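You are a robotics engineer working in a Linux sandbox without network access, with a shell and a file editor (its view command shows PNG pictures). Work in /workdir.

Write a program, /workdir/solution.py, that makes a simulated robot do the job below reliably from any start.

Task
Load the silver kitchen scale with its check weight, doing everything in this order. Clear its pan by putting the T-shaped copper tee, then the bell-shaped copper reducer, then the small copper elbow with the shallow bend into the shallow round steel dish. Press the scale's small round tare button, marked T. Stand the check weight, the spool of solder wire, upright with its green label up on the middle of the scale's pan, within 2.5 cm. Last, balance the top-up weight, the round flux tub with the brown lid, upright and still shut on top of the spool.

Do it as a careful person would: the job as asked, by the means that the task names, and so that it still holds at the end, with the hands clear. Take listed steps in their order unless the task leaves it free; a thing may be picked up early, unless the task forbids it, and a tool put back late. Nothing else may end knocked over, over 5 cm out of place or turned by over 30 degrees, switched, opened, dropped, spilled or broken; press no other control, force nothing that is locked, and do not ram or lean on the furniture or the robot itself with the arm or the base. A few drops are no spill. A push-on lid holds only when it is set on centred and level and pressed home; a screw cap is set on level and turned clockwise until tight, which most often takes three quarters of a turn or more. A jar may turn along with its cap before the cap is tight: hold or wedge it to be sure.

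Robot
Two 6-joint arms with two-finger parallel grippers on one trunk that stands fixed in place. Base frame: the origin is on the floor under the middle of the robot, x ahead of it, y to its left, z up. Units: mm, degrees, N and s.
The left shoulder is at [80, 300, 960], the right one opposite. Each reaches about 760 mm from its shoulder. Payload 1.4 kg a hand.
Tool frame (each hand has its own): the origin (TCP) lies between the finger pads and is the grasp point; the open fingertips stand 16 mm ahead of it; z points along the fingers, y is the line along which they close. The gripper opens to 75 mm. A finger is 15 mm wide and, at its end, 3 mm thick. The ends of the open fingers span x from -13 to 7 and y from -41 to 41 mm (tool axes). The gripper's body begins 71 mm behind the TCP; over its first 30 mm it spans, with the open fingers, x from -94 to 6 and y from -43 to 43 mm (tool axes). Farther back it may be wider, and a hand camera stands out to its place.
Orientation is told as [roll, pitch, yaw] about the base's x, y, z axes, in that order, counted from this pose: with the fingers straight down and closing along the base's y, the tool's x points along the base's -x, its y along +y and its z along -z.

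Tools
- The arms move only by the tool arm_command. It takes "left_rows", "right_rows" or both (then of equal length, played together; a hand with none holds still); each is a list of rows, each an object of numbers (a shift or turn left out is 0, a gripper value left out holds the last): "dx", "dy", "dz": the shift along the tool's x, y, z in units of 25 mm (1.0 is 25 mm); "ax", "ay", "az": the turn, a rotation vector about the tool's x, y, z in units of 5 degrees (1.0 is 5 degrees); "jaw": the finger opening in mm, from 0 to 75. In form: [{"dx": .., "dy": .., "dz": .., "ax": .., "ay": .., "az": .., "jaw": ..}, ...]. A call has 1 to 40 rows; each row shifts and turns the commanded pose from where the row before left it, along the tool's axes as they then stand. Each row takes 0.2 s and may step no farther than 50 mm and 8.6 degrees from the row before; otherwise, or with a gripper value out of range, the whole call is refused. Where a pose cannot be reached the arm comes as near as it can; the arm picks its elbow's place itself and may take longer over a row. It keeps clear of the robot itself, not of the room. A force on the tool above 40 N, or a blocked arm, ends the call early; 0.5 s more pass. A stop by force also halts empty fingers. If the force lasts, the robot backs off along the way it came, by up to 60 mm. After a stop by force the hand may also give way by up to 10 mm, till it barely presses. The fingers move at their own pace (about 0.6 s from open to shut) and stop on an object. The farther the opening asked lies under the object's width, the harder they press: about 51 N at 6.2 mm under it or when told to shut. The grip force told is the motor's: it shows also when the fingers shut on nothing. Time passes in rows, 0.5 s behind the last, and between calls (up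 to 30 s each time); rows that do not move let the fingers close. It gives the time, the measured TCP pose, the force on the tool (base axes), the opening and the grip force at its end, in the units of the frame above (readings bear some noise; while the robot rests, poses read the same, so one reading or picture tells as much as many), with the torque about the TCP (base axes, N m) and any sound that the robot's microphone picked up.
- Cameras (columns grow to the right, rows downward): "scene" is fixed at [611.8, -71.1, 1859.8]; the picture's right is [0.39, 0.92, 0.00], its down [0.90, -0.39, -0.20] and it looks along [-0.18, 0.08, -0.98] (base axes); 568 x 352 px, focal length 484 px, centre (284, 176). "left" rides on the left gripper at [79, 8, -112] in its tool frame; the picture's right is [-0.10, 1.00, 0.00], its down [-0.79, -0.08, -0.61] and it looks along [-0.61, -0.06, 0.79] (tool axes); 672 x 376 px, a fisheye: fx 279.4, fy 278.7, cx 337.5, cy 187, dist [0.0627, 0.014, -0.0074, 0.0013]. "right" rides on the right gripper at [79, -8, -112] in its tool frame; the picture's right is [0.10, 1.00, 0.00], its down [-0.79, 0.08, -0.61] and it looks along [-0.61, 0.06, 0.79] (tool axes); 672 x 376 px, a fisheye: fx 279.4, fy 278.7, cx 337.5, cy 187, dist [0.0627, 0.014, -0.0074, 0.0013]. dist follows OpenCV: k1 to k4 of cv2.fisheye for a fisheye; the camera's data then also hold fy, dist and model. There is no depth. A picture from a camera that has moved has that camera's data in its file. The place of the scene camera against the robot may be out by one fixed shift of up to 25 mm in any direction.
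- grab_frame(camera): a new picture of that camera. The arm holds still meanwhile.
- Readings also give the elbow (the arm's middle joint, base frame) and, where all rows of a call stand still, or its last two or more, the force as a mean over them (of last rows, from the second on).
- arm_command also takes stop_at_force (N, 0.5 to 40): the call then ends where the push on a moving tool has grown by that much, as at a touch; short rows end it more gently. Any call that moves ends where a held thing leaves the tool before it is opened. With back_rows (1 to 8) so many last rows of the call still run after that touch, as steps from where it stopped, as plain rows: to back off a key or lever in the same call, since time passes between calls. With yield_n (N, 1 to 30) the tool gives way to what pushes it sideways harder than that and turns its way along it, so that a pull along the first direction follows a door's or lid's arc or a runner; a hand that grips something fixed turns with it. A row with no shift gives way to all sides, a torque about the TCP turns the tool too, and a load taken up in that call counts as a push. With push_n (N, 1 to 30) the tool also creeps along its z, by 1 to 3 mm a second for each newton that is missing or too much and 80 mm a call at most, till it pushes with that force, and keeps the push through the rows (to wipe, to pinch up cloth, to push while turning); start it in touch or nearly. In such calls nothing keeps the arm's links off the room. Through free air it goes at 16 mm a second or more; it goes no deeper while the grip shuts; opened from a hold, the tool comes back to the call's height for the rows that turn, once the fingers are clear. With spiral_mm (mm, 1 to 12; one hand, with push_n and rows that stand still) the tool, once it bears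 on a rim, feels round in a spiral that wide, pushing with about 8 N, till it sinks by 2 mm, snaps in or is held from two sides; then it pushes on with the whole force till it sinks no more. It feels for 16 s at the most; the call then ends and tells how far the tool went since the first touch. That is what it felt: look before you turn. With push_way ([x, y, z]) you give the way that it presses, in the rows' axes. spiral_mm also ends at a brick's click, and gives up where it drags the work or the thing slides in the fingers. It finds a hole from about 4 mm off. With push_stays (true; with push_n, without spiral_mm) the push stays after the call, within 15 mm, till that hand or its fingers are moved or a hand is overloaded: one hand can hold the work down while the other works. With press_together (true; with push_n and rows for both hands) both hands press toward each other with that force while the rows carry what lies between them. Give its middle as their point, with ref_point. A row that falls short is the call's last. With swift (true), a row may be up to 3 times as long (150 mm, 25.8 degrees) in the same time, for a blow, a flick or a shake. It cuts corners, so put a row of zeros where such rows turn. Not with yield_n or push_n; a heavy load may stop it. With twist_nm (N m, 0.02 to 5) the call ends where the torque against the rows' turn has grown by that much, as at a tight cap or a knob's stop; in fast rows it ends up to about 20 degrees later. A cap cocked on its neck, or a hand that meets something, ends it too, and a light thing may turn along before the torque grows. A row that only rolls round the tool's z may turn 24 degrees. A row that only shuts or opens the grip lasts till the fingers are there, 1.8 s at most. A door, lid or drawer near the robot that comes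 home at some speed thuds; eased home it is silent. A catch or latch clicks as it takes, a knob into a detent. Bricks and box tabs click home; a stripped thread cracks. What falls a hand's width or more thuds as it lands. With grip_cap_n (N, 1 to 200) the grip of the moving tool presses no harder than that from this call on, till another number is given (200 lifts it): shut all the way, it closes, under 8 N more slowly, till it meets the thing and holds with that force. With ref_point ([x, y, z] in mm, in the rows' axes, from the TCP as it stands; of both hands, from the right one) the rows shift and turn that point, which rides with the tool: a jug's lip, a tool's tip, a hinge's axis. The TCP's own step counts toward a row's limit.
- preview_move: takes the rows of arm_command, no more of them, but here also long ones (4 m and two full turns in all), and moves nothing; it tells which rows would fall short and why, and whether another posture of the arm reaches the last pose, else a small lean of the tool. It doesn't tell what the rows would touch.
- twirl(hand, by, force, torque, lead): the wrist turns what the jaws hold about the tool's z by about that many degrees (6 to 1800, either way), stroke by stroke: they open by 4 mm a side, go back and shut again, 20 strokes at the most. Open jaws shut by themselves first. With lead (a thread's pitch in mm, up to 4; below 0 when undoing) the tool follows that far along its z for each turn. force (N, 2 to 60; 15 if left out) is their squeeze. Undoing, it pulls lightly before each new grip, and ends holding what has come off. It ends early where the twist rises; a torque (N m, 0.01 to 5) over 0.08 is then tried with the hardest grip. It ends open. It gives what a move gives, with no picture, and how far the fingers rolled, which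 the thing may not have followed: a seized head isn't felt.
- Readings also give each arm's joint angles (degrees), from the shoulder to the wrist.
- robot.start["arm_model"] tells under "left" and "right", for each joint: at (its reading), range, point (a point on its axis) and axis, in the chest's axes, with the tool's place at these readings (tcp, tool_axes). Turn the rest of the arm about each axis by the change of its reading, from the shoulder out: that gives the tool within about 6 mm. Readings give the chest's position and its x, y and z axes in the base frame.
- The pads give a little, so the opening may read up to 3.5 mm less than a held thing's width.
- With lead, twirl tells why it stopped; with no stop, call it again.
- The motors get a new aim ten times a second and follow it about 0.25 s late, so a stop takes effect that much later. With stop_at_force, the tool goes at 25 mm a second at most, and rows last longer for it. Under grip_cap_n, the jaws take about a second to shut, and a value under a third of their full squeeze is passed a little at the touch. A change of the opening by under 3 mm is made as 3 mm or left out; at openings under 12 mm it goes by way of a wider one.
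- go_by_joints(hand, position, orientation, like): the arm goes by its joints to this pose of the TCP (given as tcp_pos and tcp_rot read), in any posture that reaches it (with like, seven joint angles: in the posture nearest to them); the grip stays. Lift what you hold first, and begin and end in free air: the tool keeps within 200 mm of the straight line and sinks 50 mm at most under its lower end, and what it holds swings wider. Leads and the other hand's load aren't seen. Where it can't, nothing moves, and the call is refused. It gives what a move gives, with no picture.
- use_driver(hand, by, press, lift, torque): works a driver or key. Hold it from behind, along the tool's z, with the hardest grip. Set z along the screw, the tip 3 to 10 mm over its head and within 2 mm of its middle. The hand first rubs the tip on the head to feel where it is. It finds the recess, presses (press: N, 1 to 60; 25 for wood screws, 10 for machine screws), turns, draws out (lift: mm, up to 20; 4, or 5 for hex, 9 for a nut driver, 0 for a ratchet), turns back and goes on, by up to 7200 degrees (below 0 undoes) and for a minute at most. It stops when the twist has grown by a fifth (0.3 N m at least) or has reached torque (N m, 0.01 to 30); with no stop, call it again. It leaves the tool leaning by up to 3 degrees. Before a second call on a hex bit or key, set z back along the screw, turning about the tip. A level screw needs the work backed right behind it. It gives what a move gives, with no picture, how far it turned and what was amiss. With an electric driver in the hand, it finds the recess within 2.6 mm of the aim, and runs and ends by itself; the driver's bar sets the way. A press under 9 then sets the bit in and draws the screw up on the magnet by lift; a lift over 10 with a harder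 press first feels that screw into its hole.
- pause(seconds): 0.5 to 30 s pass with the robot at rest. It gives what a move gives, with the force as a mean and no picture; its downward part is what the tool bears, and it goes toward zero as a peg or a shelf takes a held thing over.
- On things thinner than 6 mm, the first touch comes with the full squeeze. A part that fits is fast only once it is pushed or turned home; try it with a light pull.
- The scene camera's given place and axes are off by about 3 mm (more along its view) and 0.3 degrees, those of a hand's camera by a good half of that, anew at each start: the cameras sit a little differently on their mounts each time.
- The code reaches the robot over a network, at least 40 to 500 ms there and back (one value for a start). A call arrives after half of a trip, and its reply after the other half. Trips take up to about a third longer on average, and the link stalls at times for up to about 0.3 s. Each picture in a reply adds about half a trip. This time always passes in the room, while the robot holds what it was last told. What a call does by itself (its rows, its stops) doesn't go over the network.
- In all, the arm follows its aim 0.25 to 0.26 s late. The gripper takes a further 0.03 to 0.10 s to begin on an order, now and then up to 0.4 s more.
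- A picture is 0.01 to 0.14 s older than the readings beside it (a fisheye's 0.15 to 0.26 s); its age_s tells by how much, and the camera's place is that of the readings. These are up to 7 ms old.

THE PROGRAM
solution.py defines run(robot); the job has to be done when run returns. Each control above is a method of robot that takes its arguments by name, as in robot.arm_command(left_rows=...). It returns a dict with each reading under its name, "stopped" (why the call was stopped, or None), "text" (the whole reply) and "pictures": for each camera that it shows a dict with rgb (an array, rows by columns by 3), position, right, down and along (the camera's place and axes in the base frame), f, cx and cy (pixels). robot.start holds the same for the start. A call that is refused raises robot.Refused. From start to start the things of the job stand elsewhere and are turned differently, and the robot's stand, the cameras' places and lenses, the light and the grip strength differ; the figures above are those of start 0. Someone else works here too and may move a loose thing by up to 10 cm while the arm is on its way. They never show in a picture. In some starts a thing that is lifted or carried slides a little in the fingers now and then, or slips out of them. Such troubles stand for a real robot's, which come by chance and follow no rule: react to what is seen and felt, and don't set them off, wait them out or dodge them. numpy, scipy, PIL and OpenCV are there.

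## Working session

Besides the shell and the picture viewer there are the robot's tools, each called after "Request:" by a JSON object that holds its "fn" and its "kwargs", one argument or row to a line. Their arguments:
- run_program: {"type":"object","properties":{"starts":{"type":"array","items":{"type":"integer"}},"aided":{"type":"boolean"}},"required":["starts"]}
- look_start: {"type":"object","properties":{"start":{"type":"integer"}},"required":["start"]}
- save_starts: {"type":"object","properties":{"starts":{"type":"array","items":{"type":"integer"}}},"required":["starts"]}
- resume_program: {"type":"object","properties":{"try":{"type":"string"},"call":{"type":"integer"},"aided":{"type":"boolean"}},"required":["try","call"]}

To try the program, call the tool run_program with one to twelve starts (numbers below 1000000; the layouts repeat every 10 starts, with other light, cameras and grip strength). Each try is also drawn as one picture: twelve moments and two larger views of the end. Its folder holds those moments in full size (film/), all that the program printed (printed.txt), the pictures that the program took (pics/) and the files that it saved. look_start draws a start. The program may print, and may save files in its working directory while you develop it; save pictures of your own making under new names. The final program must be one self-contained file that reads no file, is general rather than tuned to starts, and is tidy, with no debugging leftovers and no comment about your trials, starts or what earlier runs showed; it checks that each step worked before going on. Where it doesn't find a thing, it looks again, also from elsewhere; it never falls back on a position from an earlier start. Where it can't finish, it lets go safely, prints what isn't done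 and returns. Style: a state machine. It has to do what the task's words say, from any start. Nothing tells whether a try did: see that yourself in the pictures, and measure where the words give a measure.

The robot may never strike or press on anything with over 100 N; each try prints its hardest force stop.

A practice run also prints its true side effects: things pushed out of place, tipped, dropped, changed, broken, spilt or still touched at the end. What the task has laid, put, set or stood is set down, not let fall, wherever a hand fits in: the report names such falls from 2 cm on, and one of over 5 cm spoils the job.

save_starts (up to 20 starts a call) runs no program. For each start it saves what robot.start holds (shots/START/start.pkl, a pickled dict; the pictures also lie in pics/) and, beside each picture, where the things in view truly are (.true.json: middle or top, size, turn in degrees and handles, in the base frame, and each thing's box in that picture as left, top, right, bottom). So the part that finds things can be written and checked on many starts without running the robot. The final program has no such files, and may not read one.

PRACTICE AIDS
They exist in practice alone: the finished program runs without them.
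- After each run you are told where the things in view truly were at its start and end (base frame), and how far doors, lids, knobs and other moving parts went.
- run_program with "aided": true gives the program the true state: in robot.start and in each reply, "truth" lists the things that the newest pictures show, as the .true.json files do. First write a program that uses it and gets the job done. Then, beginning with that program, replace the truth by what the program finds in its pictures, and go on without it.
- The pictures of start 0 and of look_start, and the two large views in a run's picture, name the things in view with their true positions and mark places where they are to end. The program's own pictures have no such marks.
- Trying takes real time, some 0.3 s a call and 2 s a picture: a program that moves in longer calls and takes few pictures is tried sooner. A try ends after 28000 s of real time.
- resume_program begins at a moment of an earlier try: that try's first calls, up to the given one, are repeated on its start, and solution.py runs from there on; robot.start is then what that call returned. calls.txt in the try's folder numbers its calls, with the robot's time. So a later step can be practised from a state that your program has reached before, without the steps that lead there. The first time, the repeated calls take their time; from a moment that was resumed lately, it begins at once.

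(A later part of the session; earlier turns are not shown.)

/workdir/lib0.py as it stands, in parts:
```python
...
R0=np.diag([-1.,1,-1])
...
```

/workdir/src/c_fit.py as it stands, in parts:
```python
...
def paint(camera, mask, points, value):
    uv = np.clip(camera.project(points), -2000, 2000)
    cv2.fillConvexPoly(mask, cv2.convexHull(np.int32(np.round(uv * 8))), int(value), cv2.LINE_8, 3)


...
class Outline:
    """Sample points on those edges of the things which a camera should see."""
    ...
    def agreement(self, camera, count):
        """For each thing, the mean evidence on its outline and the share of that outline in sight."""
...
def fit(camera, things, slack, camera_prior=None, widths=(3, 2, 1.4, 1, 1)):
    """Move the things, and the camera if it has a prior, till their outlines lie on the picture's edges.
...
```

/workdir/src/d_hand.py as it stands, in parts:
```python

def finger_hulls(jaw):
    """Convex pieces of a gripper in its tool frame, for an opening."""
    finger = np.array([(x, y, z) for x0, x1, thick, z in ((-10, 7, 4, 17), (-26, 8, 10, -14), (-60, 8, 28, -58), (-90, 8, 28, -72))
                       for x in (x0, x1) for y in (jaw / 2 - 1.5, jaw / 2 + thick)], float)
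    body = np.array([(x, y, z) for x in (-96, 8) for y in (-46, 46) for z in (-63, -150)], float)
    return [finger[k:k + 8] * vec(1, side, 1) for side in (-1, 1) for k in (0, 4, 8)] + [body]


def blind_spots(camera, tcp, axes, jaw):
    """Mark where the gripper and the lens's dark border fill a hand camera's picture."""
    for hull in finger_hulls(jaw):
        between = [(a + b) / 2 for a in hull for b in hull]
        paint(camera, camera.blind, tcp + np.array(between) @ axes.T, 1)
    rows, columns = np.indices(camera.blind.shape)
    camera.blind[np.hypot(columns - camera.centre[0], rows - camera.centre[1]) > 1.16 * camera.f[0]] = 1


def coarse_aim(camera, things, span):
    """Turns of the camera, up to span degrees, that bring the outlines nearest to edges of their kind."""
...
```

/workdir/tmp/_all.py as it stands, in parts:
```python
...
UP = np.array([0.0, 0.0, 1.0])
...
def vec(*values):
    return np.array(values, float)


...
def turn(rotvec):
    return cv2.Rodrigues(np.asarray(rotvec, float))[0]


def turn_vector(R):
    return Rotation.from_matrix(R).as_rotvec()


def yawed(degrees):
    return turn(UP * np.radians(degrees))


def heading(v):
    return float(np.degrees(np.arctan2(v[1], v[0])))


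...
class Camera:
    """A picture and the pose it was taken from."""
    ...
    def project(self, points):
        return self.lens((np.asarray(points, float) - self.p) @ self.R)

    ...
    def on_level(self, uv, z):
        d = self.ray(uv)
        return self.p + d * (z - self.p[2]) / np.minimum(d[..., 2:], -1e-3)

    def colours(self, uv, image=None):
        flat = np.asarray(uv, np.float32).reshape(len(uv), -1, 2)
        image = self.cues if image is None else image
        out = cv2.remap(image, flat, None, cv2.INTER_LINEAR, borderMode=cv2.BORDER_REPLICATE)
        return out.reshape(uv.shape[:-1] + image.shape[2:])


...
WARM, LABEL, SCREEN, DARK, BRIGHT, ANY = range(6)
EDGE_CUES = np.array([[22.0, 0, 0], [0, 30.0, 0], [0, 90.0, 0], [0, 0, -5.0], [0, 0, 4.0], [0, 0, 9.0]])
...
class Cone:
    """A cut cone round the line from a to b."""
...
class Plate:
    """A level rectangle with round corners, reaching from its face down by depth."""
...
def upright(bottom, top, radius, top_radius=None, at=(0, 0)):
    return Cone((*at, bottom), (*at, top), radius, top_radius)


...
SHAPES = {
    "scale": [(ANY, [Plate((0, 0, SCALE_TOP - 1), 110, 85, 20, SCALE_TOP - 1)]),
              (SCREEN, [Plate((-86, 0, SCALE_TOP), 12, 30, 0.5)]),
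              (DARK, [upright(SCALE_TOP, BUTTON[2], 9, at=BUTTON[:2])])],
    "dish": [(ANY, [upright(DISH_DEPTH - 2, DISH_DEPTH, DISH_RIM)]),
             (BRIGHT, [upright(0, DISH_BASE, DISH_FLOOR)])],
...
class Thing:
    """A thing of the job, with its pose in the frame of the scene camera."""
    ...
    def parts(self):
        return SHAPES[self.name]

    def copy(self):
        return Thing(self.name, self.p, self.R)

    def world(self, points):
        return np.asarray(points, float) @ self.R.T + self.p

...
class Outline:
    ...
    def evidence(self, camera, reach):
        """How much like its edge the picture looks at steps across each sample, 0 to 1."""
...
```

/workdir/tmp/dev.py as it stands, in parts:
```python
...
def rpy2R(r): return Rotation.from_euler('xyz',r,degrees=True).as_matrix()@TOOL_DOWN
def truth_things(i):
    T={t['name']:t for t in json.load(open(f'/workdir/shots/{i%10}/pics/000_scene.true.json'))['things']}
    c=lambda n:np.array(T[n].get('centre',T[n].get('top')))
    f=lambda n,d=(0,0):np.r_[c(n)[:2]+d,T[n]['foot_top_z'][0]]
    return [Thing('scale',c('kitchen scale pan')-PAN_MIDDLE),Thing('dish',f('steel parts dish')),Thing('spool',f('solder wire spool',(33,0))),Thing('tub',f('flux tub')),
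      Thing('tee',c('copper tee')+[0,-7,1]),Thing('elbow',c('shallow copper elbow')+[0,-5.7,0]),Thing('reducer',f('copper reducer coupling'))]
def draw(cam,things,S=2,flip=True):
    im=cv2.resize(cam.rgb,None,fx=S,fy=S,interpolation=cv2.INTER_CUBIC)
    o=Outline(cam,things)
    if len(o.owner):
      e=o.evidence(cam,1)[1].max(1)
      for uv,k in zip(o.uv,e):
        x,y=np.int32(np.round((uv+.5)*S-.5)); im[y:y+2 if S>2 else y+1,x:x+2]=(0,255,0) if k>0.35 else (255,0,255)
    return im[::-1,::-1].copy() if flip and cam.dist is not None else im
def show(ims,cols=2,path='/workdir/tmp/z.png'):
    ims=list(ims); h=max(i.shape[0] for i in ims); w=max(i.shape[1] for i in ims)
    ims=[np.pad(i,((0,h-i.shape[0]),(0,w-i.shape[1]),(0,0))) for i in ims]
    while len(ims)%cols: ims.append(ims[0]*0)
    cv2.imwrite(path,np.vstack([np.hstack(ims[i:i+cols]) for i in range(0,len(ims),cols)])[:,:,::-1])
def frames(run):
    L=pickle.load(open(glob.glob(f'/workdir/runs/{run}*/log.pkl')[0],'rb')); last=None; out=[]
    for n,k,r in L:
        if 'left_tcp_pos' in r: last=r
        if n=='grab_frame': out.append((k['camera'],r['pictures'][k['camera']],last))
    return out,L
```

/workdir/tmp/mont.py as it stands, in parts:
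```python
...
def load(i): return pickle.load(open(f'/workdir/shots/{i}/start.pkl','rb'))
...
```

Request:
{"fn": "run_program", "kwargs": {
  "starts": [1,5,6,8],
  "aided": true
}}

```text
start 1: the program ran to its end; ended at 63 s after 44 calls; force stops 0; side effects: none; picture: runs/004_start1/film.png
truly, at the start (base frame, mm): copper tee middle [558.0, 117.0, 919.0], turned 90.0 degrees; steel parts dish middle [589.0, 258.0, 911.0], turned 81.0 degrees; copper reducer coupling middle [472.0, 39.0, 942.0], turned 70.0 degrees; shallow copper elbow middle [495.0, 125.0, 917.0], turned 90.0 degrees; kitchen scale tare button middle [424.0, 15.0, 909.0], slid to -0.0 (shut 0.0, open 2.0); solder wire spool middle [490.0, -142.0, 911.0], turned 90.0 degrees; kitchen scale pan top [528.0, 70.0, 908.0], turned -90.0 degrees; flux tub middle [410.0, 260.0, 908.0], turned 90.0 degrees; flux tub lid middle [410.0, 260.0, 924.0], turned 90.0 degrees; kitchen scale middle [510.0, 70.0, 899.0], turned -90.0 degrees; tape measure middle [660.0, -130.0, 923.0], turned 120.0 degrees; eighth bend of the thin copper strip middle [370.0, 591.0, 890.0], turned to -0.0 degrees (shut 0.0, open 70.0); seventh bend of the thin copper strip middle [407.0, 592.0, 890.0], turned to -0.0 degrees (shut 0.0, open 70.0); sixth bend of the thin copper strip middle [443.0, 592.0, 890.0], turned to -0.0 degrees (shut 0.0, open 70.0); fifth bend of the thin copper strip middle [479.0, 593.0, 890.0], turned to -0.0 degrees (shut 0.0, open 70.0); thin copper strip middle [515.0, 593.0, 890.0], turned 90.0 degrees
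truly, at the end (base frame, mm): copper tee middle [558.0, 117.0, 919.0], turned 90.0 degrees; steel parts dish middle [589.0, 258.0, 911.0], turned 81.0 degrees; copper reducer coupling middle [472.0, 39.0, 942.0], turned 70.0 degrees; shallow copper elbow middle [495.0, 125.0, 917.0], turned 90.0 degrees; kitchen scale tare button middle [424.0, 15.0, 909.0], slid to -0.0 (shut 0.0, open 2.0); solder wire spool middle [490.0, -142.0, 911.0], turned 90.0 degrees; kitchen scale pan top [528.0, 70.0, 908.0], turned -90.0 degrees; flux tub middle [410.0, 260.0, 908.0], turned 90.0 degrees; flux tub lid middle [410.0, 260.0, 924.0], turned 90.0 degrees; eighth bend of the thin copper strip middle [370.0, 591.0, 890.0], turned to -0.0 degrees (shut 0.0, open 70.0); seventh bend of the thin copper strip middle [407.0, 592.0, 890.0], turned to -0.0 degrees (shut 0.0, open 70.0); sixth bend of the thin copper strip middle [443.0, 592.0, 890.0], turned to -0.0 degrees (shut 0.0, open 70.0); fifth bend of the thin copper strip middle [479.0, 593.0, 890.0], turned to -0.0 degrees (shut 0.0, open 70.0); thin copper strip middle [515.0, 593.0, 890.0], turned 90.0 degrees; kitchen scale middle [510.0, 70.0, 899.0], turned -90.0 degrees; fourth bend of the thin copper strip middle [551.0, 594.0, 890.0], turned to -0.0 degrees (shut 0.0, open 70.0)
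truly, parts that move: kitchen scale tare button slides from 0 (shut) to 2 (open) mm: -0 at the start, -0 to -0 on the way, -0 at the end; eighth bend of the thin copper strip turns from 0 (shut) to 70 (open) degrees: -0 at the start, -0 to -0 on the way, -0 at the end; seventh bend of the thin copper strip turns from 0 (shut) to 70 (open) degrees: -0 at the start, -0 to -0 on the way, -0 at the end; sixth bend of the thin copper strip turns from 0 (shut) to 70 (open) degrees: -0 at the start, -0 to -0 on the way, -0 at the end; fifth bend of the thin copper strip turns from 0 (shut) to 70 (open) degrees: -0 at the start, -0 to -0 on the way, -0 at the end; fourth bend of the thin copper strip turns from 0 (shut) to 70 (open) degrees: -0 at the start, -0 to -0 on the way, -0 at the end; third bend of the thin copper strip turns from 0 (shut) to 70 (open) degrees: -0 at the start, -0 to -0 on the way, -0 at the end; second bend of the thin copper strip turns from 0 (shut) to 70 (open) degrees: -0 at the start, -0 to -0 on the way, -0 at the end

start 5: the program ran to its end; ended at 66 s after 44 calls; force stops 0; side effects: none; picture: runs/004_start5/film.png
truly, at the start (base frame, mm): copper tee middle [558.0, 67.0, 919.0], turned 90.0 degrees; steel parts dish middle [634.0, 220.0, 911.0], turned -103.0 degrees; copper reducer coupling middle [545.0, -4.0, 942.0], turned -142.0 degrees; shallow copper elbow middle [495.0, 75.0, 917.0], turned 90.0 degrees; kitchen scale tare button middle [424.0, -35.0, 909.0], slid to -0.0 (shut 0.0, open 2.0); solder wire spool middle [445.0, -201.0, 911.0], turned 90.0 degrees; kitchen scale pan top [528.0, 20.0, 908.0], turned -90.0 degrees; flux tub middle [410.0, 210.0, 908.0], turned 90.0 degrees;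 flux tub lid middle [410.0, 210.0, 924.0], turned 90.0 degrees; eighth bend of the thin copper strip middle [370.0, 541.0, 890.0], turned to -0.0 degrees (shut 0.0, open 70.0); seventh bend of the thin copper strip middle [407.0, 542.0, 890.0], turned to -0.0 degrees (shut 0.0, open 70.0); sixth bend of the thin copper strip middle [443.0, 542.0, 890.0], turned to -0.0 degrees (shut 0.0, open 70.0); fifth bend of the thin copper strip middle [479.0, 543.0, 890.0], turned to -0.0 degrees (shut 0.0, open 70.0); thin copper strip middle [515.0, 543.0, 890.0], turned 90.0 degrees; fourth bend of the thin copper strip middle [551.0, 544.0, 890.0], turned to -0.0 degrees (shut 0.0, open 70.0); kitchen scale middle [510.0, 20.0, 899.0], turned -90.0 degrees
truly, at the end (base frame, mm): copper tee middle [558.0, 67.0, 919.0], turned 90.0 degrees; steel parts dish middle [711.0, 205.0, 911.0], turned -104.0 degrees; copper reducer coupling middle [545.0, -4.0, 942.0], turned -142.0 degrees; shallow copper elbow middle [495.0, 75.0, 917.0], turned 90.0 degrees; kitchen scale tare button middle [424.0, -35.0, 909.0], slid to -0.0 (shut 0.0, open 2.0); solder wire spool middle [445.0, -201.0, 911.0], turned 90.0 degrees; kitchen scale pan top [528.0, 20.0, 908.0], turned -90.0 degrees; flux tub middle [410.0, 210.0, 908.0], turned 90.0 degrees; flux tub lid middle [410.0, 210.0, 924.0], turned 90.0 degrees; eighth bend of the thin copper strip middle [370.0, 541.0, 890.0], turned to -0.0 degrees (shut 0.0, open 70.0); seventh bend of the thin copper strip middle [407.0, 542.0, 890.0], turned to -0.0 degrees (shut 0.0, open 70.0); sixth bend of the thin copper strip middle [443.0, 542.0, 890.0], turned to -0.0 degrees (shut 0.0, open 70.0); fifth bend of the thin copper strip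 middle [479.0, 543.0, 890.0], turned to -0.0 degrees (shut 0.0, open 70.0); third bend of the thin copper strip middle [587.0, 544.0, 890.0], turned to -0.0 degrees (shut 0.0, open 70.0); first bend of the large copper sheet middle [578.0, 600.0, 890.0], turned to -0.0 degrees (shut 0.0, open 45.0); second bend of the thin copper strip middle [623.0, 545.0, 890.0], turned to -0.0 degrees (shut 0.0, open 70.0)
truly, parts that move: kitchen scale tare button slides from 0 (shut) to 2 (open) mm: -0 at the start, -0 to -0 on the way, -0 at the end; eighth bend of the thin copper strip turns from 0 (shut) to 70 (open) degrees: -0 at the start, -0 to -0 on the way, -0 at the end; seventh bend of the thin copper strip turns from 0 (shut) to 70 (open) degrees: -0 at the start, -0 to -0 on the way, -0 at the end; sixth bend of the thin copper strip turns from 0 (shut) to 70 (open) degrees: -0 at the start, -0 to -0 on the way, -0 at the end; fifth bend of the thin copper strip turns from 0 (shut) to 70 (open) degrees: -0 at the start, -0 to -0 on the way, -0 at the end; fourth bend of the thin copper strip turns from 0 (shut) to 70 (open) degrees: -0 at the start, -0 to -0 on the way, -0 at the end; third bend of the thin copper strip turns from 0 (shut) to 70 (open) degrees: -0 at the start, -0 to -0 on the way, -0 at the end; second bend of the thin copper strip turns from 0 (shut) to 70 (open) degrees: -0 at the start, -0 to -0 on the way, -0 at the end

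start 6: the program ran to its end; ended at 61 s after 44 calls; force stops 0; side effects: none; picture: runs/004_start6/film.png
truly, at the start (base frame, mm): copper tee middle [608.0, 17.0, 919.0], turned 90.0 degrees; steel parts dish middle [664.0, 170.0, 911.0], turned -123.0 degrees; copper reducer coupling middle [509.0, -55.0, 942.0], turned 103.0 degrees; shallow copper elbow middle [545.0, 25.0, 917.0], turned 90.0 degrees; kitchen scale tare button middle [474.0, -85.0, 909.0], slid to -0.0 (shut 0.0, open 2.0); solder wire spool middle [461.0, -267.0, 911.0], turned 90.0 degrees; kitchen scale pan top [578.0, -30.0, 908.0], turned -90.0 degrees; flux tub middle [460.0, 160.0, 908.0], turned 90.0 degrees; flux tub lid middle [460.0, 160.0, 924.0], turned 90.0 degrees; eighth bend of the thin copper strip middle [420.0, 491.0, 890.0], turned to -0.0 degrees (shut 0.0, open 70.0); seventh bend of the thin copper strip middle [457.0, 492.0, 890.0], turned to -0.0 degrees (shut 0.0, open 70.0); sixth bend of the thin copper strip middle [493.0, 492.0, 890.0], turned to -0.0 degrees (shut 0.0, open 70.0); fifth bend of the thin copper strip middle [529.0, 493.0, 890.0], turned to -0.0 degrees (shut 0.0, open 70.0); thin copper strip middle [565.0, 493.0, 890.0], turned 90.0 degrees; fourth bend of the thin copper strip middle [601.0, 494.0, 890.0], turned to -0.0 degrees (shut 0.0, open 70.0); kitchen scale middle [560.0, -30.0, 899.0], turned -90.0 degrees
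truly, at the end (base frame, mm): copper tee middle [608.0, 17.0, 919.0], turned 90.0 degrees; steel parts dish middle [600.0, 183.0, 911.0], turned -122.0 degrees; copper reducer coupling middle [507.0, -64.0, 942.0], turned 106.0 degrees; shallow copper elbow middle [545.0, 25.0, 917.0], turned 90.0 degrees; kitchen scale tare button middle [474.0, -85.0, 909.0], slid to -0.0 (shut 0.0, open 2.0); solder wire spool middle [461.0, -267.0, 911.0], turned 90.0 degrees; kitchen scale pan top [578.0, -30.0, 908.0], turned -90.0 degrees; flux tub middle [460.0, 160.0, 908.0], turned 90.0 degrees; eighth bend of the thin copper strip middle [420.0, 491.0, 890.0], turned to -0.0 degrees (shut 0.0, open 70.0); seventh bend of the thin copper strip middle [457.0, 492.0, 890.0], turned to -0.0 degrees (shut 0.0, open 70.0); flux tub lid middle [460.0, 160.0, 924.0], turned 90.0 degrees; sixth bend of the thin copper strip middle [493.0, 492.0, 890.0], turned to -0.0 degrees (shut 0.0, open 70.0); fifth bend of the thin copper strip middle [529.0, 493.0, 890.0], turned to -0.0 degrees (shut 0.0, open 70.0); thin copper strip middle [565.0, 493.0, 890.0], turned 90.0 degrees; fourth bend of the thin copper strip middle [601.0, 494.0, 890.0], turned to -0.0 degrees (shut 0.0, open 70.0); third bend of the thin copper strip middle [637.0, 494.0, 890.0], turned to -0.0 degrees (shut 0.0, open 70.0)
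truly, parts that move: kitchen scale tare button slides from 0 (shut) to 2 (open) mm: -0 at the start, -0 to -0 on the way, -0 at the end; eighth bend of the thin copper strip turns from 0 (shut) to 70 (open) degrees: -0 at the start, -0 to -0 on the way, -0 at the end; seventh bend of the thin copper strip turns from 0 (shut) to 70 (open) degrees: -0 at the start, -0 to -0 on the way, -0 at the end; sixth bend of the thin copper strip turns from 0 (shut) to 70 (open) degrees: -0 at the start, -0 to -0 on the way, -0 at the end; fifth bend of the thin copper strip turns from 0 (shut) to 70 (open) degrees: -0 at the start, -0 to -0 on the way, -0 at the end; fourth bend of the thin copper strip turns from 0 (shut) to 70 (open) degrees: -0 at the start, -0 to -0 on the way, -0 at the end; third bend of the thin copper strip turns from 0 (shut) to 70 (open) degrees: -0 at the start, -0 to -0 on the way, -0 at the end; second bend of the thin copper strip turns from 0 (shut) to 70 (open) degrees: -0 at the start, -0 to -0 on the way, -0 at the end

start 8: the program ran to its end; ended at 61 s after 44 calls; force stops 0; side effects: none; picture: runs/004_start8/film.png
truly, at the start (base frame, mm): copper tee middle [558.0, 17.0, 919.0], turned 90.0 degrees; steel parts dish middle [655.0, 181.0, 911.0], turned 10.0 degrees; copper reducer coupling middle [477.0, -60.0, 942.0], turned 177.0 degrees; shallow copper elbow middle [495.0, 25.0, 917.0], turned 90.0 degrees; kitchen scale tare button middle [424.0, -85.0, 909.0], slid to -0.0 (shut 0.0, open 2.0); solder wire spool middle [506.0, -228.0, 911.0], turned 90.0 degrees; kitchen scale pan top [528.0, -30.0, 908.0], turned -90.0 degrees; flux tub middle [410.0, 160.0, 908.0], turned 90.0 degrees; flux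 tub lid middle [410.0, 160.0, 924.0], turned 90.0 degrees; eighth bend of the thin copper strip middle [370.0, 491.0, 890.0], turned to -0.0 degrees (shut 0.0, open 70.0); seventh bend of the thin copper strip middle [407.0, 492.0, 890.0], turned to -0.0 degrees (shut 0.0, open 70.0); sixth bend of the thin copper strip middle [443.0, 492.0, 890.0], turned to -0.0 degrees (shut 0.0, open 70.0); fifth bend of the thin copper strip middle [479.0, 493.0, 890.0], turned to -0.0 degrees (shut 0.0, open 70.0); thin copper strip middle [515.0, 493.0, 890.0], turned 90.0 degrees; fourth bend of the thin copper strip middle [551.0, 494.0, 890.0], turned to -0.0 degrees (shut 0.0, open 70.0); kitchen scale middle [510.0, -30.0, 899.0], turned -90.0 degrees
truly, at the end (base frame, mm): copper tee middle [558.0, 17.0, 919.0], turned 90.0 degrees; steel parts dish middle [655.0, 181.0, 911.0], turned 10.0 degrees; copper reducer coupling middle [477.0, -60.0, 942.0], turned 177.0 degrees; shallow copper elbow middle [495.0, 25.0, 917.0], turned 90.0 degrees; kitchen scale tare button middle [424.0, -85.0, 909.0], slid to -0.0 (shut 0.0, open 2.0); solder wire spool middle [506.0, -228.0, 911.0], turned 90.0 degrees; kitchen scale pan top [528.0, -30.0, 908.0], turned -90.0 degrees; flux tub middle [410.0, 160.0, 908.0], turned 90.0 degrees; eighth bend of the thin copper strip middle [370.0, 491.0, 890.0], turned to -0.0 degrees (shut 0.0, open 70.0); seventh bend of the thin copper strip middle [407.0, 492.0, 890.0], turned to -0.0 degrees (shut 0.0, open 70.0); flux tub lid middle [410.0, 160.0, 924.0], turned 90.0 degrees; sixth bend of the thin copper strip middle [443.0, 492.0, 890.0], turned to -0.0 degrees (shut 0.0, open 70.0); fifth bend of the thin copper strip middle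 [479.0, 493.0, 890.0], turned to -0.0 degrees (shut 0.0, open 70.0); fourth bend of the thin copper strip middle [551.0, 494.0, 890.0], turned to -0.0 degrees (shut 0.0, open 70.0); third bend of the thin copper strip middle [587.0, 494.0, 890.0], turned to -0.0 degrees (shut 0.0, open 70.0); first bend of the large copper sheet middle [578.0, 550.0, 890.0], turned to -0.0 degrees (shut 0.0, open 45.0)
truly, parts that move: kitchen scale tare button slides from 0 (shut) to 2 (open) mm: -0 at the start, -0 to -0 on the way, -0 at the end; eighth bend of the thin copper strip turns from 0 (shut) to 70 (open) degrees: -0 at the start, -0 to -0 on the way, -0 at the end; seventh bend of the thin copper strip turns from 0 (shut) to 70 (open) degrees: -0 at the start, -0 to -0 on the way, -0 at the end; sixth bend of the thin copper strip turns from 0 (shut) to 70 (open) degrees: -0 at the start, -0 to -0 on the way, -0 at the end; fifth bend of the thin copper strip turns from 0 (shut) to 70 (open) degrees: -0 at the start, -0 to -0 on the way, -0 at the end; fourth bend of the thin copper strip turns from 0 (shut) to 70 (open) degrees: -0 at the start, -0 to -0 on the way, -0 at the end; third bend of the thin copper strip turns from 0 (shut) to 70 (open) degrees: -0 at the start, -0 to -0 on the way, -0 at the end; second bend of the thin copper strip turns from 0 (shut) to 70 (open) degrees: -0 at the start, -0 to -0 on the way, -0 at the end
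```

```bash
cd /workdir
cat > src/e_scene.py <<'E'


GRID = 2.0


class TopView:
    """The edges in a picture as seen from straight above, within a zone of the bench."""

    def __init__(self, camera, middle, half):
        self.camera, self.fields = camera, {}
        steps = [np.arange(-h, h + 1, GRID) for h in half]
        self.spots = np.dstack(np.meshgrid(*steps, indexing="ij")) + middle[:2]

    def field(self, kind, level):
        """Strength and direction of edges; those of no fixed sign have their angle doubled."""
        key = kind, round(level / 4)
        if key not in self.fields:
            uv = self.camera.project(np.dstack([self.spots, np.full(self.spots.shape[:2], level)]))
            gx, gy = np.gradient(self.camera.colours(uv) @ EDGE_CUES[kind] * -2.0)
            slope = gx + 1j * gy
            field = slope * (slope if kind == ANY else np.abs(slope)) / (1 + np.abs(slope) ** 2)
            field[self.camera.colours(uv, self.camera.blind) > 0] = 0
            field[np.any((uv < 0) | (uv > vec(*self.camera.blind.shape[::-1]) - 1), axis=2)] = 0
            self.fields[key] = cv2.GaussianBlur(np.dstack([field.real, field.imag]).astype(np.float32), (0, 0), 0.8)
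        return self.fields[key]

    def match(self, thing):
        """How well the thing's outline fits with the thing shifted to each spot."""
        outline = Outline(self.camera, [thing])
        score = np.zeros(self.spots.shape[:2], np.float32)
        for kind in set(outline.kind):
            own = outline.kind == kind
            level = outline.points[own, 2].mean()
            spots = self.camera.on_level(outline.uv[own], level)
            ahead = self.camera.on_level(outline.uv[own] + outline.normal[own], level) - spots
            way = np.exp(1j * np.arctan2(ahead[:, 1], ahead[:, 0]) * (2 if kind == ANY else 1))
            cells = np.round((spots - thing.p)[:, :2] / GRID).astype(int)
            radius = np.abs(cells).max()
            kernel = np.zeros((2 * radius + 1,) * 2, complex)
            np.add.at(kernel, tuple((cells + radius).T), way)
            for channel, weights in zip(cv2.split(self.field(kind, level)), (kernel.real, kernel.imag)):
                score += cv2.filter2D(channel, -1, weights.astype(np.float32), borderType=cv2.BORDER_CONSTANT)
        return score / max(len(outline.kind), 1)

    def candidates(self, models, count):
        """The best few placings of the given, differently turned, models of a thing."""
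        scores = np.array([self.match(model) for model in models])
        found = []
        for _ in range(count):
            k, row, column = np.unravel_index(np.argmax(scores), scores.shape)
            found.append(Thing(models[k].name, np.r_[self.spots[row, column], models[k].p[2]], models[k].R))
            alike = [np.linalg.norm(turn_vector(model.R @ models[k].R.T)) < 0.7 for model in models]
            scores[alike, max(row - 5, 0):row + 6, max(column - 5, 0):column + 6] = -1
        return found
E
cat > tmp/t2.py <<'E'
from dev import *
import _all
def scene(i,pic):
    C=Camera(pic); t0=time.time()
    mid=C.on_level(C.centre,890)
    V=TopView(C,vec(560,0,0),(280,400))
    best=None
    for s in V.candidates([Thing('scale',mid,yawed(a)) for a in range(0,360,6)],3):
        fit(C,[s],[10,10,25,6],widths=(3,2,1.4,1,1,.8)); a,v=Outline(C,[s]).agreement(C,1)
        if best is None or a[0]*v[0]>best[0]: best=(a[0]*v[0],s)
    s=best[1]; th=[s]; sc=[best[0]]
    for n,z,yaws in (('dish',0,[0]),('spool',0,[0]),('tub',0,[0]),('reducer',18,[0]),('tee',30,range(0,360,15)),('elbow',27,range(0,360,15))):
        W=V if z==0 else TopView(C,s.p,(130,110))
        res=[]
        for t in W.candidates([Thing(n,s.p+UP*z,yawed(a)) for a in yaws],3):
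            fit(C,[t],[5,5,0,10 if len(yaws)>1 else 0],widths=(2,1.4,1,.8)); a,v=Outline(C,[t]).agreement(C,1); res.append((a[0]*v[0],t))
        res.sort(key=lambda r:-r[0]); th.append(res[0][1]); sc.append(res[0][0])
        if z: 
            for shp in res[0][1].parts[0][1]: paint(C,C.blind,res[0][1].world(shp.corners),1)
    C.blind[:]=0
    T={t.name:t for t in truth_things(i)}
    print(i,s.p-T['scale'].p,round(heading(s.R[:,0]),1),*[t.name[:3]+str((s.own(t.p)-T['scale'].own(T[t.name].p))[:2]) for t in th[1:]],[round(heading(t.R[:,0])) for t in th[-2:]],(np.array(sc)*100).astype(int),round(time.time()-t0,1))
    return C,th
if __name__=='__main__':
  out=[]
  for i in range(20):
    C,th=scene(i,pickle.load(open(f'/workdir/shots/{i}/start.pkl','rb'))['pictures']['scene']); out.append((i,C,th))
  pickle.dump(out,open('/workdir/tmp/scenefits.pkl','wb'))
E
cd tmp; python3 t2.py
```

```text
0 [2.9 8.9 1.3] 0.1 dis[2.6 2.7] spo[-0.4 -1.5] tub[-1.   0.7] red[ 0.5 -1.1] tee[ 1.1 -0.1] elb[-0.4  0.6] [-1, -1] [50 66 63 78 59 38 56] 1.9
1 [-7.  -2.1  9.9] 0.2 dis[ 1.6 -1.7] spo[-1.2 -0.8] tub[ 435.9 -218.7] red[ 0.2 -2.1] tee[ 0.7 -0.5] elb[0.2 0.6] [-1, 0] [59 50 54 53 39 24 34] 1.8
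2 [ 8.6 16.   1.2] -0.1 dis[1.4 3.9] spo[ 0.4 -1.9] tub[-1.6  3. ] red[ 0.2 -0.7] tee[0.9 0.8] elb[-0.7  1.3] [-2, 0] [49 59 62 61 58 34 45] 1.8
3 [-12.9   1.4   7.7] 0.5 dis[ 2.  -1.8] spo[-1.1 -0.4] tub[ 438.4 -219.2] red[ 0.  -0.5] tee[-0.3 -1. ] elb[0.2 0.7] [1, -1] [60 50 46 53 37 29 45] 1.9
4 [12.4  2.6 -1.7] -0.1 dis[1.4 2.9] spo[-0.2 -1. ] tub[-1.1  1.9] red[-0.1 -0.9] tee[0.9 0.2] elb[-0.6  0.9] [-1, -2] [66 67 68 78 59 40 56] 1.9
5 [  1.7 -19.5   7.5] 0.0 dis[5.  0.2] spo[-0.9 -1.2] tub[0.9 0.3] red[-0.9  0.2] tee[ 0.5 -0.7] elb[0.6 1. ] [-2, 0] [64 47 55 78 51 43 52] 1.9
6 [0.8 7.6 2.9] 0.3 dis[1.6 1.7] spo[-0.9 -1.8] tub[ 0.  -0.2] red[ 0.8 -0.3] tee[1.1 0.3] elb[-0.1  0.9] [-1, -1] [57 61 53 78 53 31 43] 1.9
7 [-9.5 11.  10.2] 0.3 dis[6.3 0.6] spo[-0.6 -1.9] tub[-0.2  0.3] red[-1.  -0.4] tee[ 0.5 -0.7] elb[-0.3  0.6] [-1, -1] [64 46 48 80 54 43 57] 1.8
8 [-1.2 -2.7  3.6] 0.1 dis[4.2 9.2] spo[ 0.8 -1.1] tub[-2.8  2.8] red[-0.8 -0.7] tee[1.4 1.1] elb[-0.1  2.2] [0, 0] [54 45 69 78 56 43 58] 1.9
9 [-5.3 -6.5 11.6] 0.4 dis[ 3.5 -4. ] spo[-2.   0.3] tub[ 1.8 -2.9] red[-0.1  1.8] tee[-0.2 -1.7] elb[-0.4 -0.5] [-1, -1] [61 46 39 76 48 38 42] 1.9
10 [-16.4  -7.6   5.3] 0.1 dis[ 3.1 -1. ] spo[-2.  -2.2] tub[ 2.  -0.3] red[-0.9 -0.3] tee[ 0.2 -1.5] elb[0.  0.2] [-2, -1] [61 58 56 83 45 37 50] 2.1
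11 [-1.1 11.7 13.9] 0.5 dis[ 2.  -1.4] spo[-2.1 -3. ] tub[ 0.3 -3.1] red[ 0.2 -1.7] tee[-0.  -1.1] elb[-0.9 -0.5] [-2, -1] [68 55 53 54 42 29 45] 2.5
12 [  9.  -13.   -0.2] 0.5 dis[6.6 3.3] spo[ 0.2 -2. ] tub[0.9 0.8] red[-1.7 -0.7] tee[ 1.7 -0.2] elb[1.2 1.3] [0, 1] [55 51 56 70 54 42 59] 2.5
13 [ -5.1 -19.1   5.8] 0.5 dis[ 2.6 -0.4] spo[-1.7 -0.7] tub[ 430.  -220.7] red[ 0.  -0.8] tee[-3.5 -5.1] elb[-1.2  0.4] [15, -2] [53 49 48 50 44 23 45] 2.8
14 [  8.  -16.2   6.2] 0.1 dis[6.2 2.1] spo[-0.7 -0.9] tub[-0.7  0.9] red[-0.9 -0.8] tee[ 1.5 -0.5] elb[0.3 0.8] [0, 0] [61 47 57 76 52 42 58] 2.8
15 [-7.7 -7.8 -1.5] 0.3 dis[4.  7.5] spo[ 0.  -1.7] tub[-3.6  2.5] red[-0.6 -1.2] tee[1.3 0.7] elb[-0.5  1.7] [0, 0] [57 45 55 77 54 45 59] 2.6
16 [ 7.9 10.2 -0.7] 0.4 dis[5.3 3.1] spo[-0.  -1.8] tub[0.6 0.6] red[-0.2 -0.8] tee[0.8 0.2] elb[-0.1  1.1] [0, 0] [70 49 67 57 49 43 54] 2.7
17 [11.  -2.   0.4] 0.1 dis[2.2 3.9] spo[ 1.1 -2.1] tub[-0.5  0.2] red[-0.2 -1.1] tee[0.6 0.8] elb[-0.9  1.2] [-1, -1] [58 55 42 85 61 37 51] 2.5
18 [ 5.5 16.   1.6] 0.1 dis[5.3 6.5] spo[-0.1 -1.8] tub[-2.1  3.6] red[-0.2 -0.5] tee[1.3 0.6] elb[-0.2  1.5] [-1, 0] [57 48 64 82 54 39 56] 2.6
19 [-11.6   6.4   0.2] 0.3 dis[0.9 5.9] spo[-1.6 -2. ] tub[-1.8  2.2] red[-0.8 -0.3] tee[1.  0.3] elb[-0.9  1.2] [-1, -1] [46 48 62 77 53 37 53] 2.4
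```

```bash
cd /workdir; python3 - <<'E'
s=open('src/d_hand.py').read()
a=s.index('def finger_hulls'); b=s.index('def blind_spots')
s=s[:a]+'''def finger_hulls(jaw):
    """Convex pieces of a gripper in its tool frame, for an opening."""
    finger = np.array([(x, jaw / 2 + y, z) for back, thick, z in ((-9, 4, 16), (-26, 9, -14), (-58, 27, -57), (-90, 27, -72))
                       for x in (back, 7) for y in (-1, thick)], float)
    body = np.array([(x, y, z) for x in (-94, 6) for y in (-43, 43) for z in (-67, -150)], float)
    return [finger[k:k + 8] * vec(1, side, 1) for side in (-1, 1) for k in (0, 4, 8)] + [body]


'''+s[b:]
open('src/d_hand.py','w').write(s)
E
cat > tmp/t3.py <<'E'
from dev import *
import _all
from scipy.optimize import minimize
KEY={'steel parts dish':('dish',(0,0)),'copper reducer coupling':('reducer',(0,0))}
def dataset():
    D=[]
    for run,i in (('003',0),('004_start1',1),('004_start5',5),('004_start6',6),('004_start8',8)):
        L=pickle.load(open(glob.glob(f'/workdir/runs/{run}*/log.pkl')[0],'rb')); th={t.name:t for t in truth_things(i)}
        for n,k,r in L:
            if 'left_tcp_pos' in r: last=r
            for t in r.get('truth',[]):
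                if t['name'] in KEY: th[KEY[t['name']][0]].p[:2]=t['centre'][:2]
            if n=='grab_frame' and k['camera']!='scene':
                h=k['camera']; C=Camera(r['pictures'][h]); p=np.array(last[h+'_tcp_pos']); R=rpy2R(last[h+'_tcp_rot']); blind_spots(C,p,R,last[h+'_width'])
                D.append(dict(i=i,h=h,C=C,p=p,R=R,c0=(C.p.copy(),C.R.copy()),true=[t.copy() for t in th.values()],r=last))
    return D
def register(d,first):
    C=d['C']; p0,R0=d['c0']; cov=np.diag(np.r_[[8]*3,[0.08]*3]**2.); best=None
    if first: C.p,C.R=p0.copy(),R0.copy()
    for Q in coarse_aim(C,d['true'],7) if first else [None]:
        th=[t.copy() for t in d['true']]
        if first: C.p,C.R=p0.copy(),R0@Q
        P=fit(C,th,[0.4,0.4,0.2,0.3],(p0,R0,cov),(6,4,3,2,1.4,1,1) if first else (2,1.4,1,1))
        o=Outline(C,th); a,v=o.agreement(C,7); sc=(a*v*o.expected).sum()
        if best is None or sc>best[0]: best=(sc,C.p,C.R,th,P,a)
    _,C.p,C.R,d['th'],d['P'],d['a']=best
def cone(a,b,r,r2=None): return Cone(a,b,r,r2)
def tee(x):
    Q=turn(np.radians([x[9],x[10],0])); f=lambda *v:Q@vec(*v)+vec(0,x[11],x[12])
    return [(WARM,[cone(f(x[0],0,0),f(x[7],0,0),x[1]),cone(f(x[2],0,0),f(x[0],0,0),x[3],x[1]),cone(f(x[8],0,0),f(x[2],0,0),x[3]),cone(f(x[4],0,0),f(x[4],x[5],0),x[6])])]
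def elbow(x):
    d=vec(1,1,0)*.7071; o=vec(x[0],x[1],x[6]); return [(WARM,[cone(o-vec(x[2],0,0),o+vec(x[5],0,0),x[4]),cone(o-d*x[5],o+d*x[3],x[4])])]
M={'dish':(lambda x:[(ANY,[upright(x[0]-2,x[0],x[1])]),(BRIGHT,[upright(x[2]-.1,x[2],x[3])])],[42,74,8,65]),
 'scale':(lambda x:[(ANY,[Plate((0,0,x[0]),x[1],x[2],x[3],17)]),(SCREEN,[Plate((x[4],0,18),x[5],x[6],.5)]),(DARK,[upright(18,x[7],x[8],at=(-86,-55))])],[17,110,85,20,-86,12,30,21,9]),
 'spool':(lambda x:[(ANY,[upright(0,x[0],x[1],at=x[3:5])]),(LABEL,[upright(x[0],x[0]+.1,x[2],at=x[3:5])])],[42,29,26,0,0]),
 'tub':(lambda x:[(None,[upright(0,x[0],34)]),(WARM,[upright(x[0],x[1],x[2],x[3])])],[29,39,38,38]),
 'reducer':(lambda x:[(WARM,[upright(0,x[0],x[1]),upright(x[0],x[2],x[1],x[3]),upright(x[2],x[4],x[3])])],[32,22,54,9,68]),
 'tee':(tee,[-9,12,-16,9,-2,26.5,9,29,-29,0,0,0,0]),'elbow':(elbow,[0,0,20,20,8.7,2,0])}
def score(name,D,w):
    s=0;n=0
    for d in D:
        o=Outline(d['C'],[t for t in d['th'] if t.name==name])
        if not len(o.owner): continue
        st,e=o.evidence(d['C'],3*w); s+=(e*np.exp(-.5*(st/w)**2)).sum(); n+=len(e)
    return s/n/w
if __name__=='__main__':
    D=dataset()
    for d in D: register(d,True)
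    X={k:np.array(v[1],float) for k,v in M.items()}
    for it,w in enumerate((2,1,.8)):
        G=[d for d in D if np.sqrt(np.trace(d['P'][:3,:3]))<3.5]
        for k,name in enumerate(['scale','dish','spool','tub','tee','elbow','reducer']):
            g=sorted([d for d in G if d['a'][k]>0.15 and Outline(d['C'],d['th']).agreement(d['C'],7)[1][k]>.3],key=lambda d:np.linalg.norm(d['th'][k].p-d['C'].p))[:30]
            def f(x): SHAPES[name]=M[name][0](x); return score(name,g,w)
            x=X[name]; b=b0=f(x)
            for step in (2,1,.4) if it==0 else (.8,.3):
                for j in range(len(x)):
                    for sg in (1,-1):
                        for rep in range(5):
                            y=x.copy(); y[j]+=sg*step; v=f(y)
                            if v>b: b,x=v,y
                            else: break
            X[name]=x; f(x)
            if it==2: print(name,len(g),x,round(b0,2),round(b,2),flush=True)
        for d in D: register(d,it==0)
    pickle.dump((X,D),open('/workdir/tmp/shapefit.pkl','wb'))
E
cd tmp; time python3 t3.py
```

```text
scale 30 [ 15.7 109.7  86.3  19.8 -86.   12.1  30.3  20.    8.6] 1.17 1.19
dish 30 [38.2 70.9 13.1 63. ] 1.67 1.69
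spool 30 [42.3 27.1 25.5 -0.3 -0.9] 1.1 1.12
tub 30 [29.7 37.4 37.2 37.5] 2.04 2.11
tee 30 [ -9.1  12.  -18.    8.1  -1.7  25.9   9.   28.8 -29.   -3.5  -2.7   0.    0. ] 1.86 1.87
elbow 30 [ 0.   0.6 19.4 18.7  8.3 -0.4  0.4] 1.64 1.65
reducer 30 [31.  21.6 52.   8.3 67.2] 1.86 1.87
real	1m36.603s
user	1m33.284s
sys	0m2.889s
```

```bash
cd /workdir/tmp; cat > t4.py <<'E'
from t3 import *
X,D=pickle.load(open('shapefit.pkl','rb'))
for k in X: SHAPES[k]=M[k][0](X[k])
for n,d in enumerate(D):
    if d['i'] not in (1,6): continue
    C=d['C']; p0,R0=d['c0']; dR=C.R@R0.T; tcp=C.p+dR@(d['p']-p0); w=turn_vector(dR)
    print(n,d['i'],d['h'][0],d['p'].round(),int(np.degrees(np.arccos(-d['R'][2,2]))),'dp',tcp-d['p'],'dr',np.degrees(w),'sd',np.sqrt(np.trace(d['P'][:3,:3])).round(1))
def crop(d,k,S=3,w=110,h=70):
    C=d['C']; im=draw(C,d['th'],S,False); u=C.project(d['th'][k].p+UP*20); u=np.clip(u,(w,h),(672-w,376-h))
    return im[int((u[1]-h)*S):int((u[1]+h)*S),int((u[0]-w)*S):int((u[0]+w)*S)][::-1,::-1]
c=D[18+5]; im=c['C'].rgb.copy(); im[c['C'].blind>0,0]+=60
show([crop(D[18+10],1),crop(D[18+11],1),crop(D[18+2],3),im[::-1,::-1]])
E
python3 t4.py
```

```text
18 1 l [ 358.  260. 1020.] 9 dp [-1.  -1.8  1.9] dr [-0.7 -1.4  1.4] sd 2.3
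19 1 l [401. 260. 990.] 34 dp [-1.5 -1.1  3. ] dr [-1.2 -1.3  1. ] sd 1.7
20 1 l [391. 260. 960.] 44 dp [-1.7 -0.3  3.8] dr [-1.4 -1.4  0.8] sd 1.7
21 1 l [ 408.  172. 1031.] 15 dp [ 1.1 -2.2  1. ] dr [-0.9 -1.   1.4] sd 2.0
22 1 l [ 496.  133. 1011.] 29 dp [ 0.4 -0.7  1.9] dr [-1.3 -0.9  1.1] sd 1.5
23 1 l [ 533.  130. 1002.] 34 dp [-0.8 -3.   2. ] dr [-1.3 -0.9  0.8] sd 1.3
24 1 l [ 429.   20. 1000.] 34 dp [-1.3 -3.1  1.4] dr [-1.4 -0.4  0.8] sd 1.7
25 1 l [ 527.   70. 1022.] 40 dp [-1.5 -3.5  2.6] dr [-1.4 -0.6  0.6] sd 1.6
26 1 l [ 500.  128. 1016.] 29 dp [-1.  -4.3  0.9] dr [-1.4 -0.7  0.8] sd 1.9
27 1 l [ 497.  129. 1022.] 30 dp [-0.1 -2.8  1.6] dr [-1.5 -1.   0.7] sd 1.6
28 1 l [528. 260. 998.] 29 dp [-0.2 -0.8  2. ] dr [-1.1 -1.3  1.1] sd 2.4
29 1 l [588. 258. 983.] 35 dp [ 3.5 -0.5  1.6] dr [-1.5 -0.4 -0.3] sd 3.4
30 1 l [ 302.  351. 1051.] 20 dp [-1.2  1.8  2.4] dr [-0.7 -1.8  1.2] sd 3.2
31 1 r [ 440. -143. 1022.] 12 dp [-3.7  1.3  1.2] dr [ 0.1 -1.2 -0.7] sd 2.7
32 1 r [ 502. -140.  983.] 24 dp [-3.8  3.2  1.2] dr [ 0.2 -1.  -0.5] sd 1.6
33 1 r [ 513. -140.  960.] 39 dp [-4.2  2.9  2. ] dr [ 0.2 -0.8 -0.4] sd 1.6
34 1 r [ 388.  -31. 1032.] 15 dp [-5.5  3.   0.2] dr [ 0.1 -1.1 -0.6] sd 2.2
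35 1 r [ 430.   14. 1006.] 29 dp [-4.9  1.6  0.4] dr [ 0.1 -0.6 -0.9] sd 1.7
36 1 r [ 526.   70. 1021.] 46 dp [-7.7  3.2  0.1] dr [ 0.1 -0.6 -0.4] sd 1.6
37 1 r [ 302. -350. 1049.] 20 dp [-2.6 -1.8  4.8] dr [-0.2 -1.1 -0.6] sd 5.6
58 6 l [ 411.  161. 1021.] 10 dp [-1.3  4.4 -0.9] dr [0.3 2.  0.7] sd 2.5
59 6 l [450. 159. 987.] 34 dp [-1.6  3.  -5.5] dr [ 0.3  2.1 -0.1] sd 1.6
60 6 l [441. 160. 958.] 44 dp [-0.8  4.3 -7.2] dr [ 0.2  2.1 -0.2] sd 1.6
61 6 l [ 459.   71. 1033.] 21 dp [ 1.5  5.2 -5. ] dr [0.7 2.2 0.3] sd 1.9
62 6 l [ 547.   29. 1014.] 36 dp [ 0.2  3.3 -8.4] dr [ 0.7  2.  -0.3] sd 1.5
63 6 l [587.  27. 995.] 40 dp [-0.3  3.2 -8.9] dr [ 0.5  1.8 -0.3] sd 1.2
64 6 l [ 482.  -78. 1002.] 37 dp [  2.6   6.7 -11. ] dr [ 1.2  1.8 -0.1] sd 1.9
65 6 l [ 578.  -30. 1025.] 49 dp [  0.9   3.3 -11. ] dr [ 0.9  1.8 -0.5] sd 1.4
66 6 l [ 547.   28. 1010.] 35 dp [ 0.   2.8 -9.7] dr [ 0.6  2.1 -0.3] sd 1.8
67 6 l [ 548.   30. 1026.] 39 dp [ 1.1  5.9 -9. ] dr [ 0.8  1.9 -0.1] sd 2.1
68 6 l [ 606.  170. 1005.] 36 dp [ 1.2  3.5 -7.6] dr [-0.3  2.5 -0.5] sd 2.9
69 6 l [665. 170. 988.] 45 dp [ -1.4   3.  -10.1] dr [-0.4  2.1 -0.6] sd 4.1
70 6 l [ 304.  352. 1052.] 20 dp [-3.2 -1.  -2.5] dr [-1.4  1.4  0.2] sd 4.7
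71 6 r [ 413. -269. 1022.] 9 dp [-1.  -2.3 -1.6] dr [-3.8  1.3 -0.7] sd 2.4
72 6 r [ 474. -266.  983.] 24 dp [ 0.5  0.7 -5.4] dr [-3.   2.  -0.9] sd 1.8
73 6 r [ 484. -266.  962.] 39 dp [ 1.2  0.5 -7.3] dr [-2.4  2.2 -1.5] sd 1.7
74 6 r [ 438. -133. 1031.] 15 dp [ 1.5 -3.4 -2.8] dr [-4.2  0.4 -1. ] sd 2.0
75 6 r [ 478.  -86. 1006.] 29 dp [ 0.3 -2.8 -5.5] dr [-3.9  0.4 -1.9] sd 1.4
76 6 r [ 576.  -33. 1024.] 43 dp [ 1.  -1.2 -9.2] dr [-3.2  0.8 -2.5] sd 1.8
77 6 r [ 304. -351. 1049.] 20 dp [-4.1 -2.4 -0.8] dr [-2.7  2.6 -1.1] sd 4.8
```

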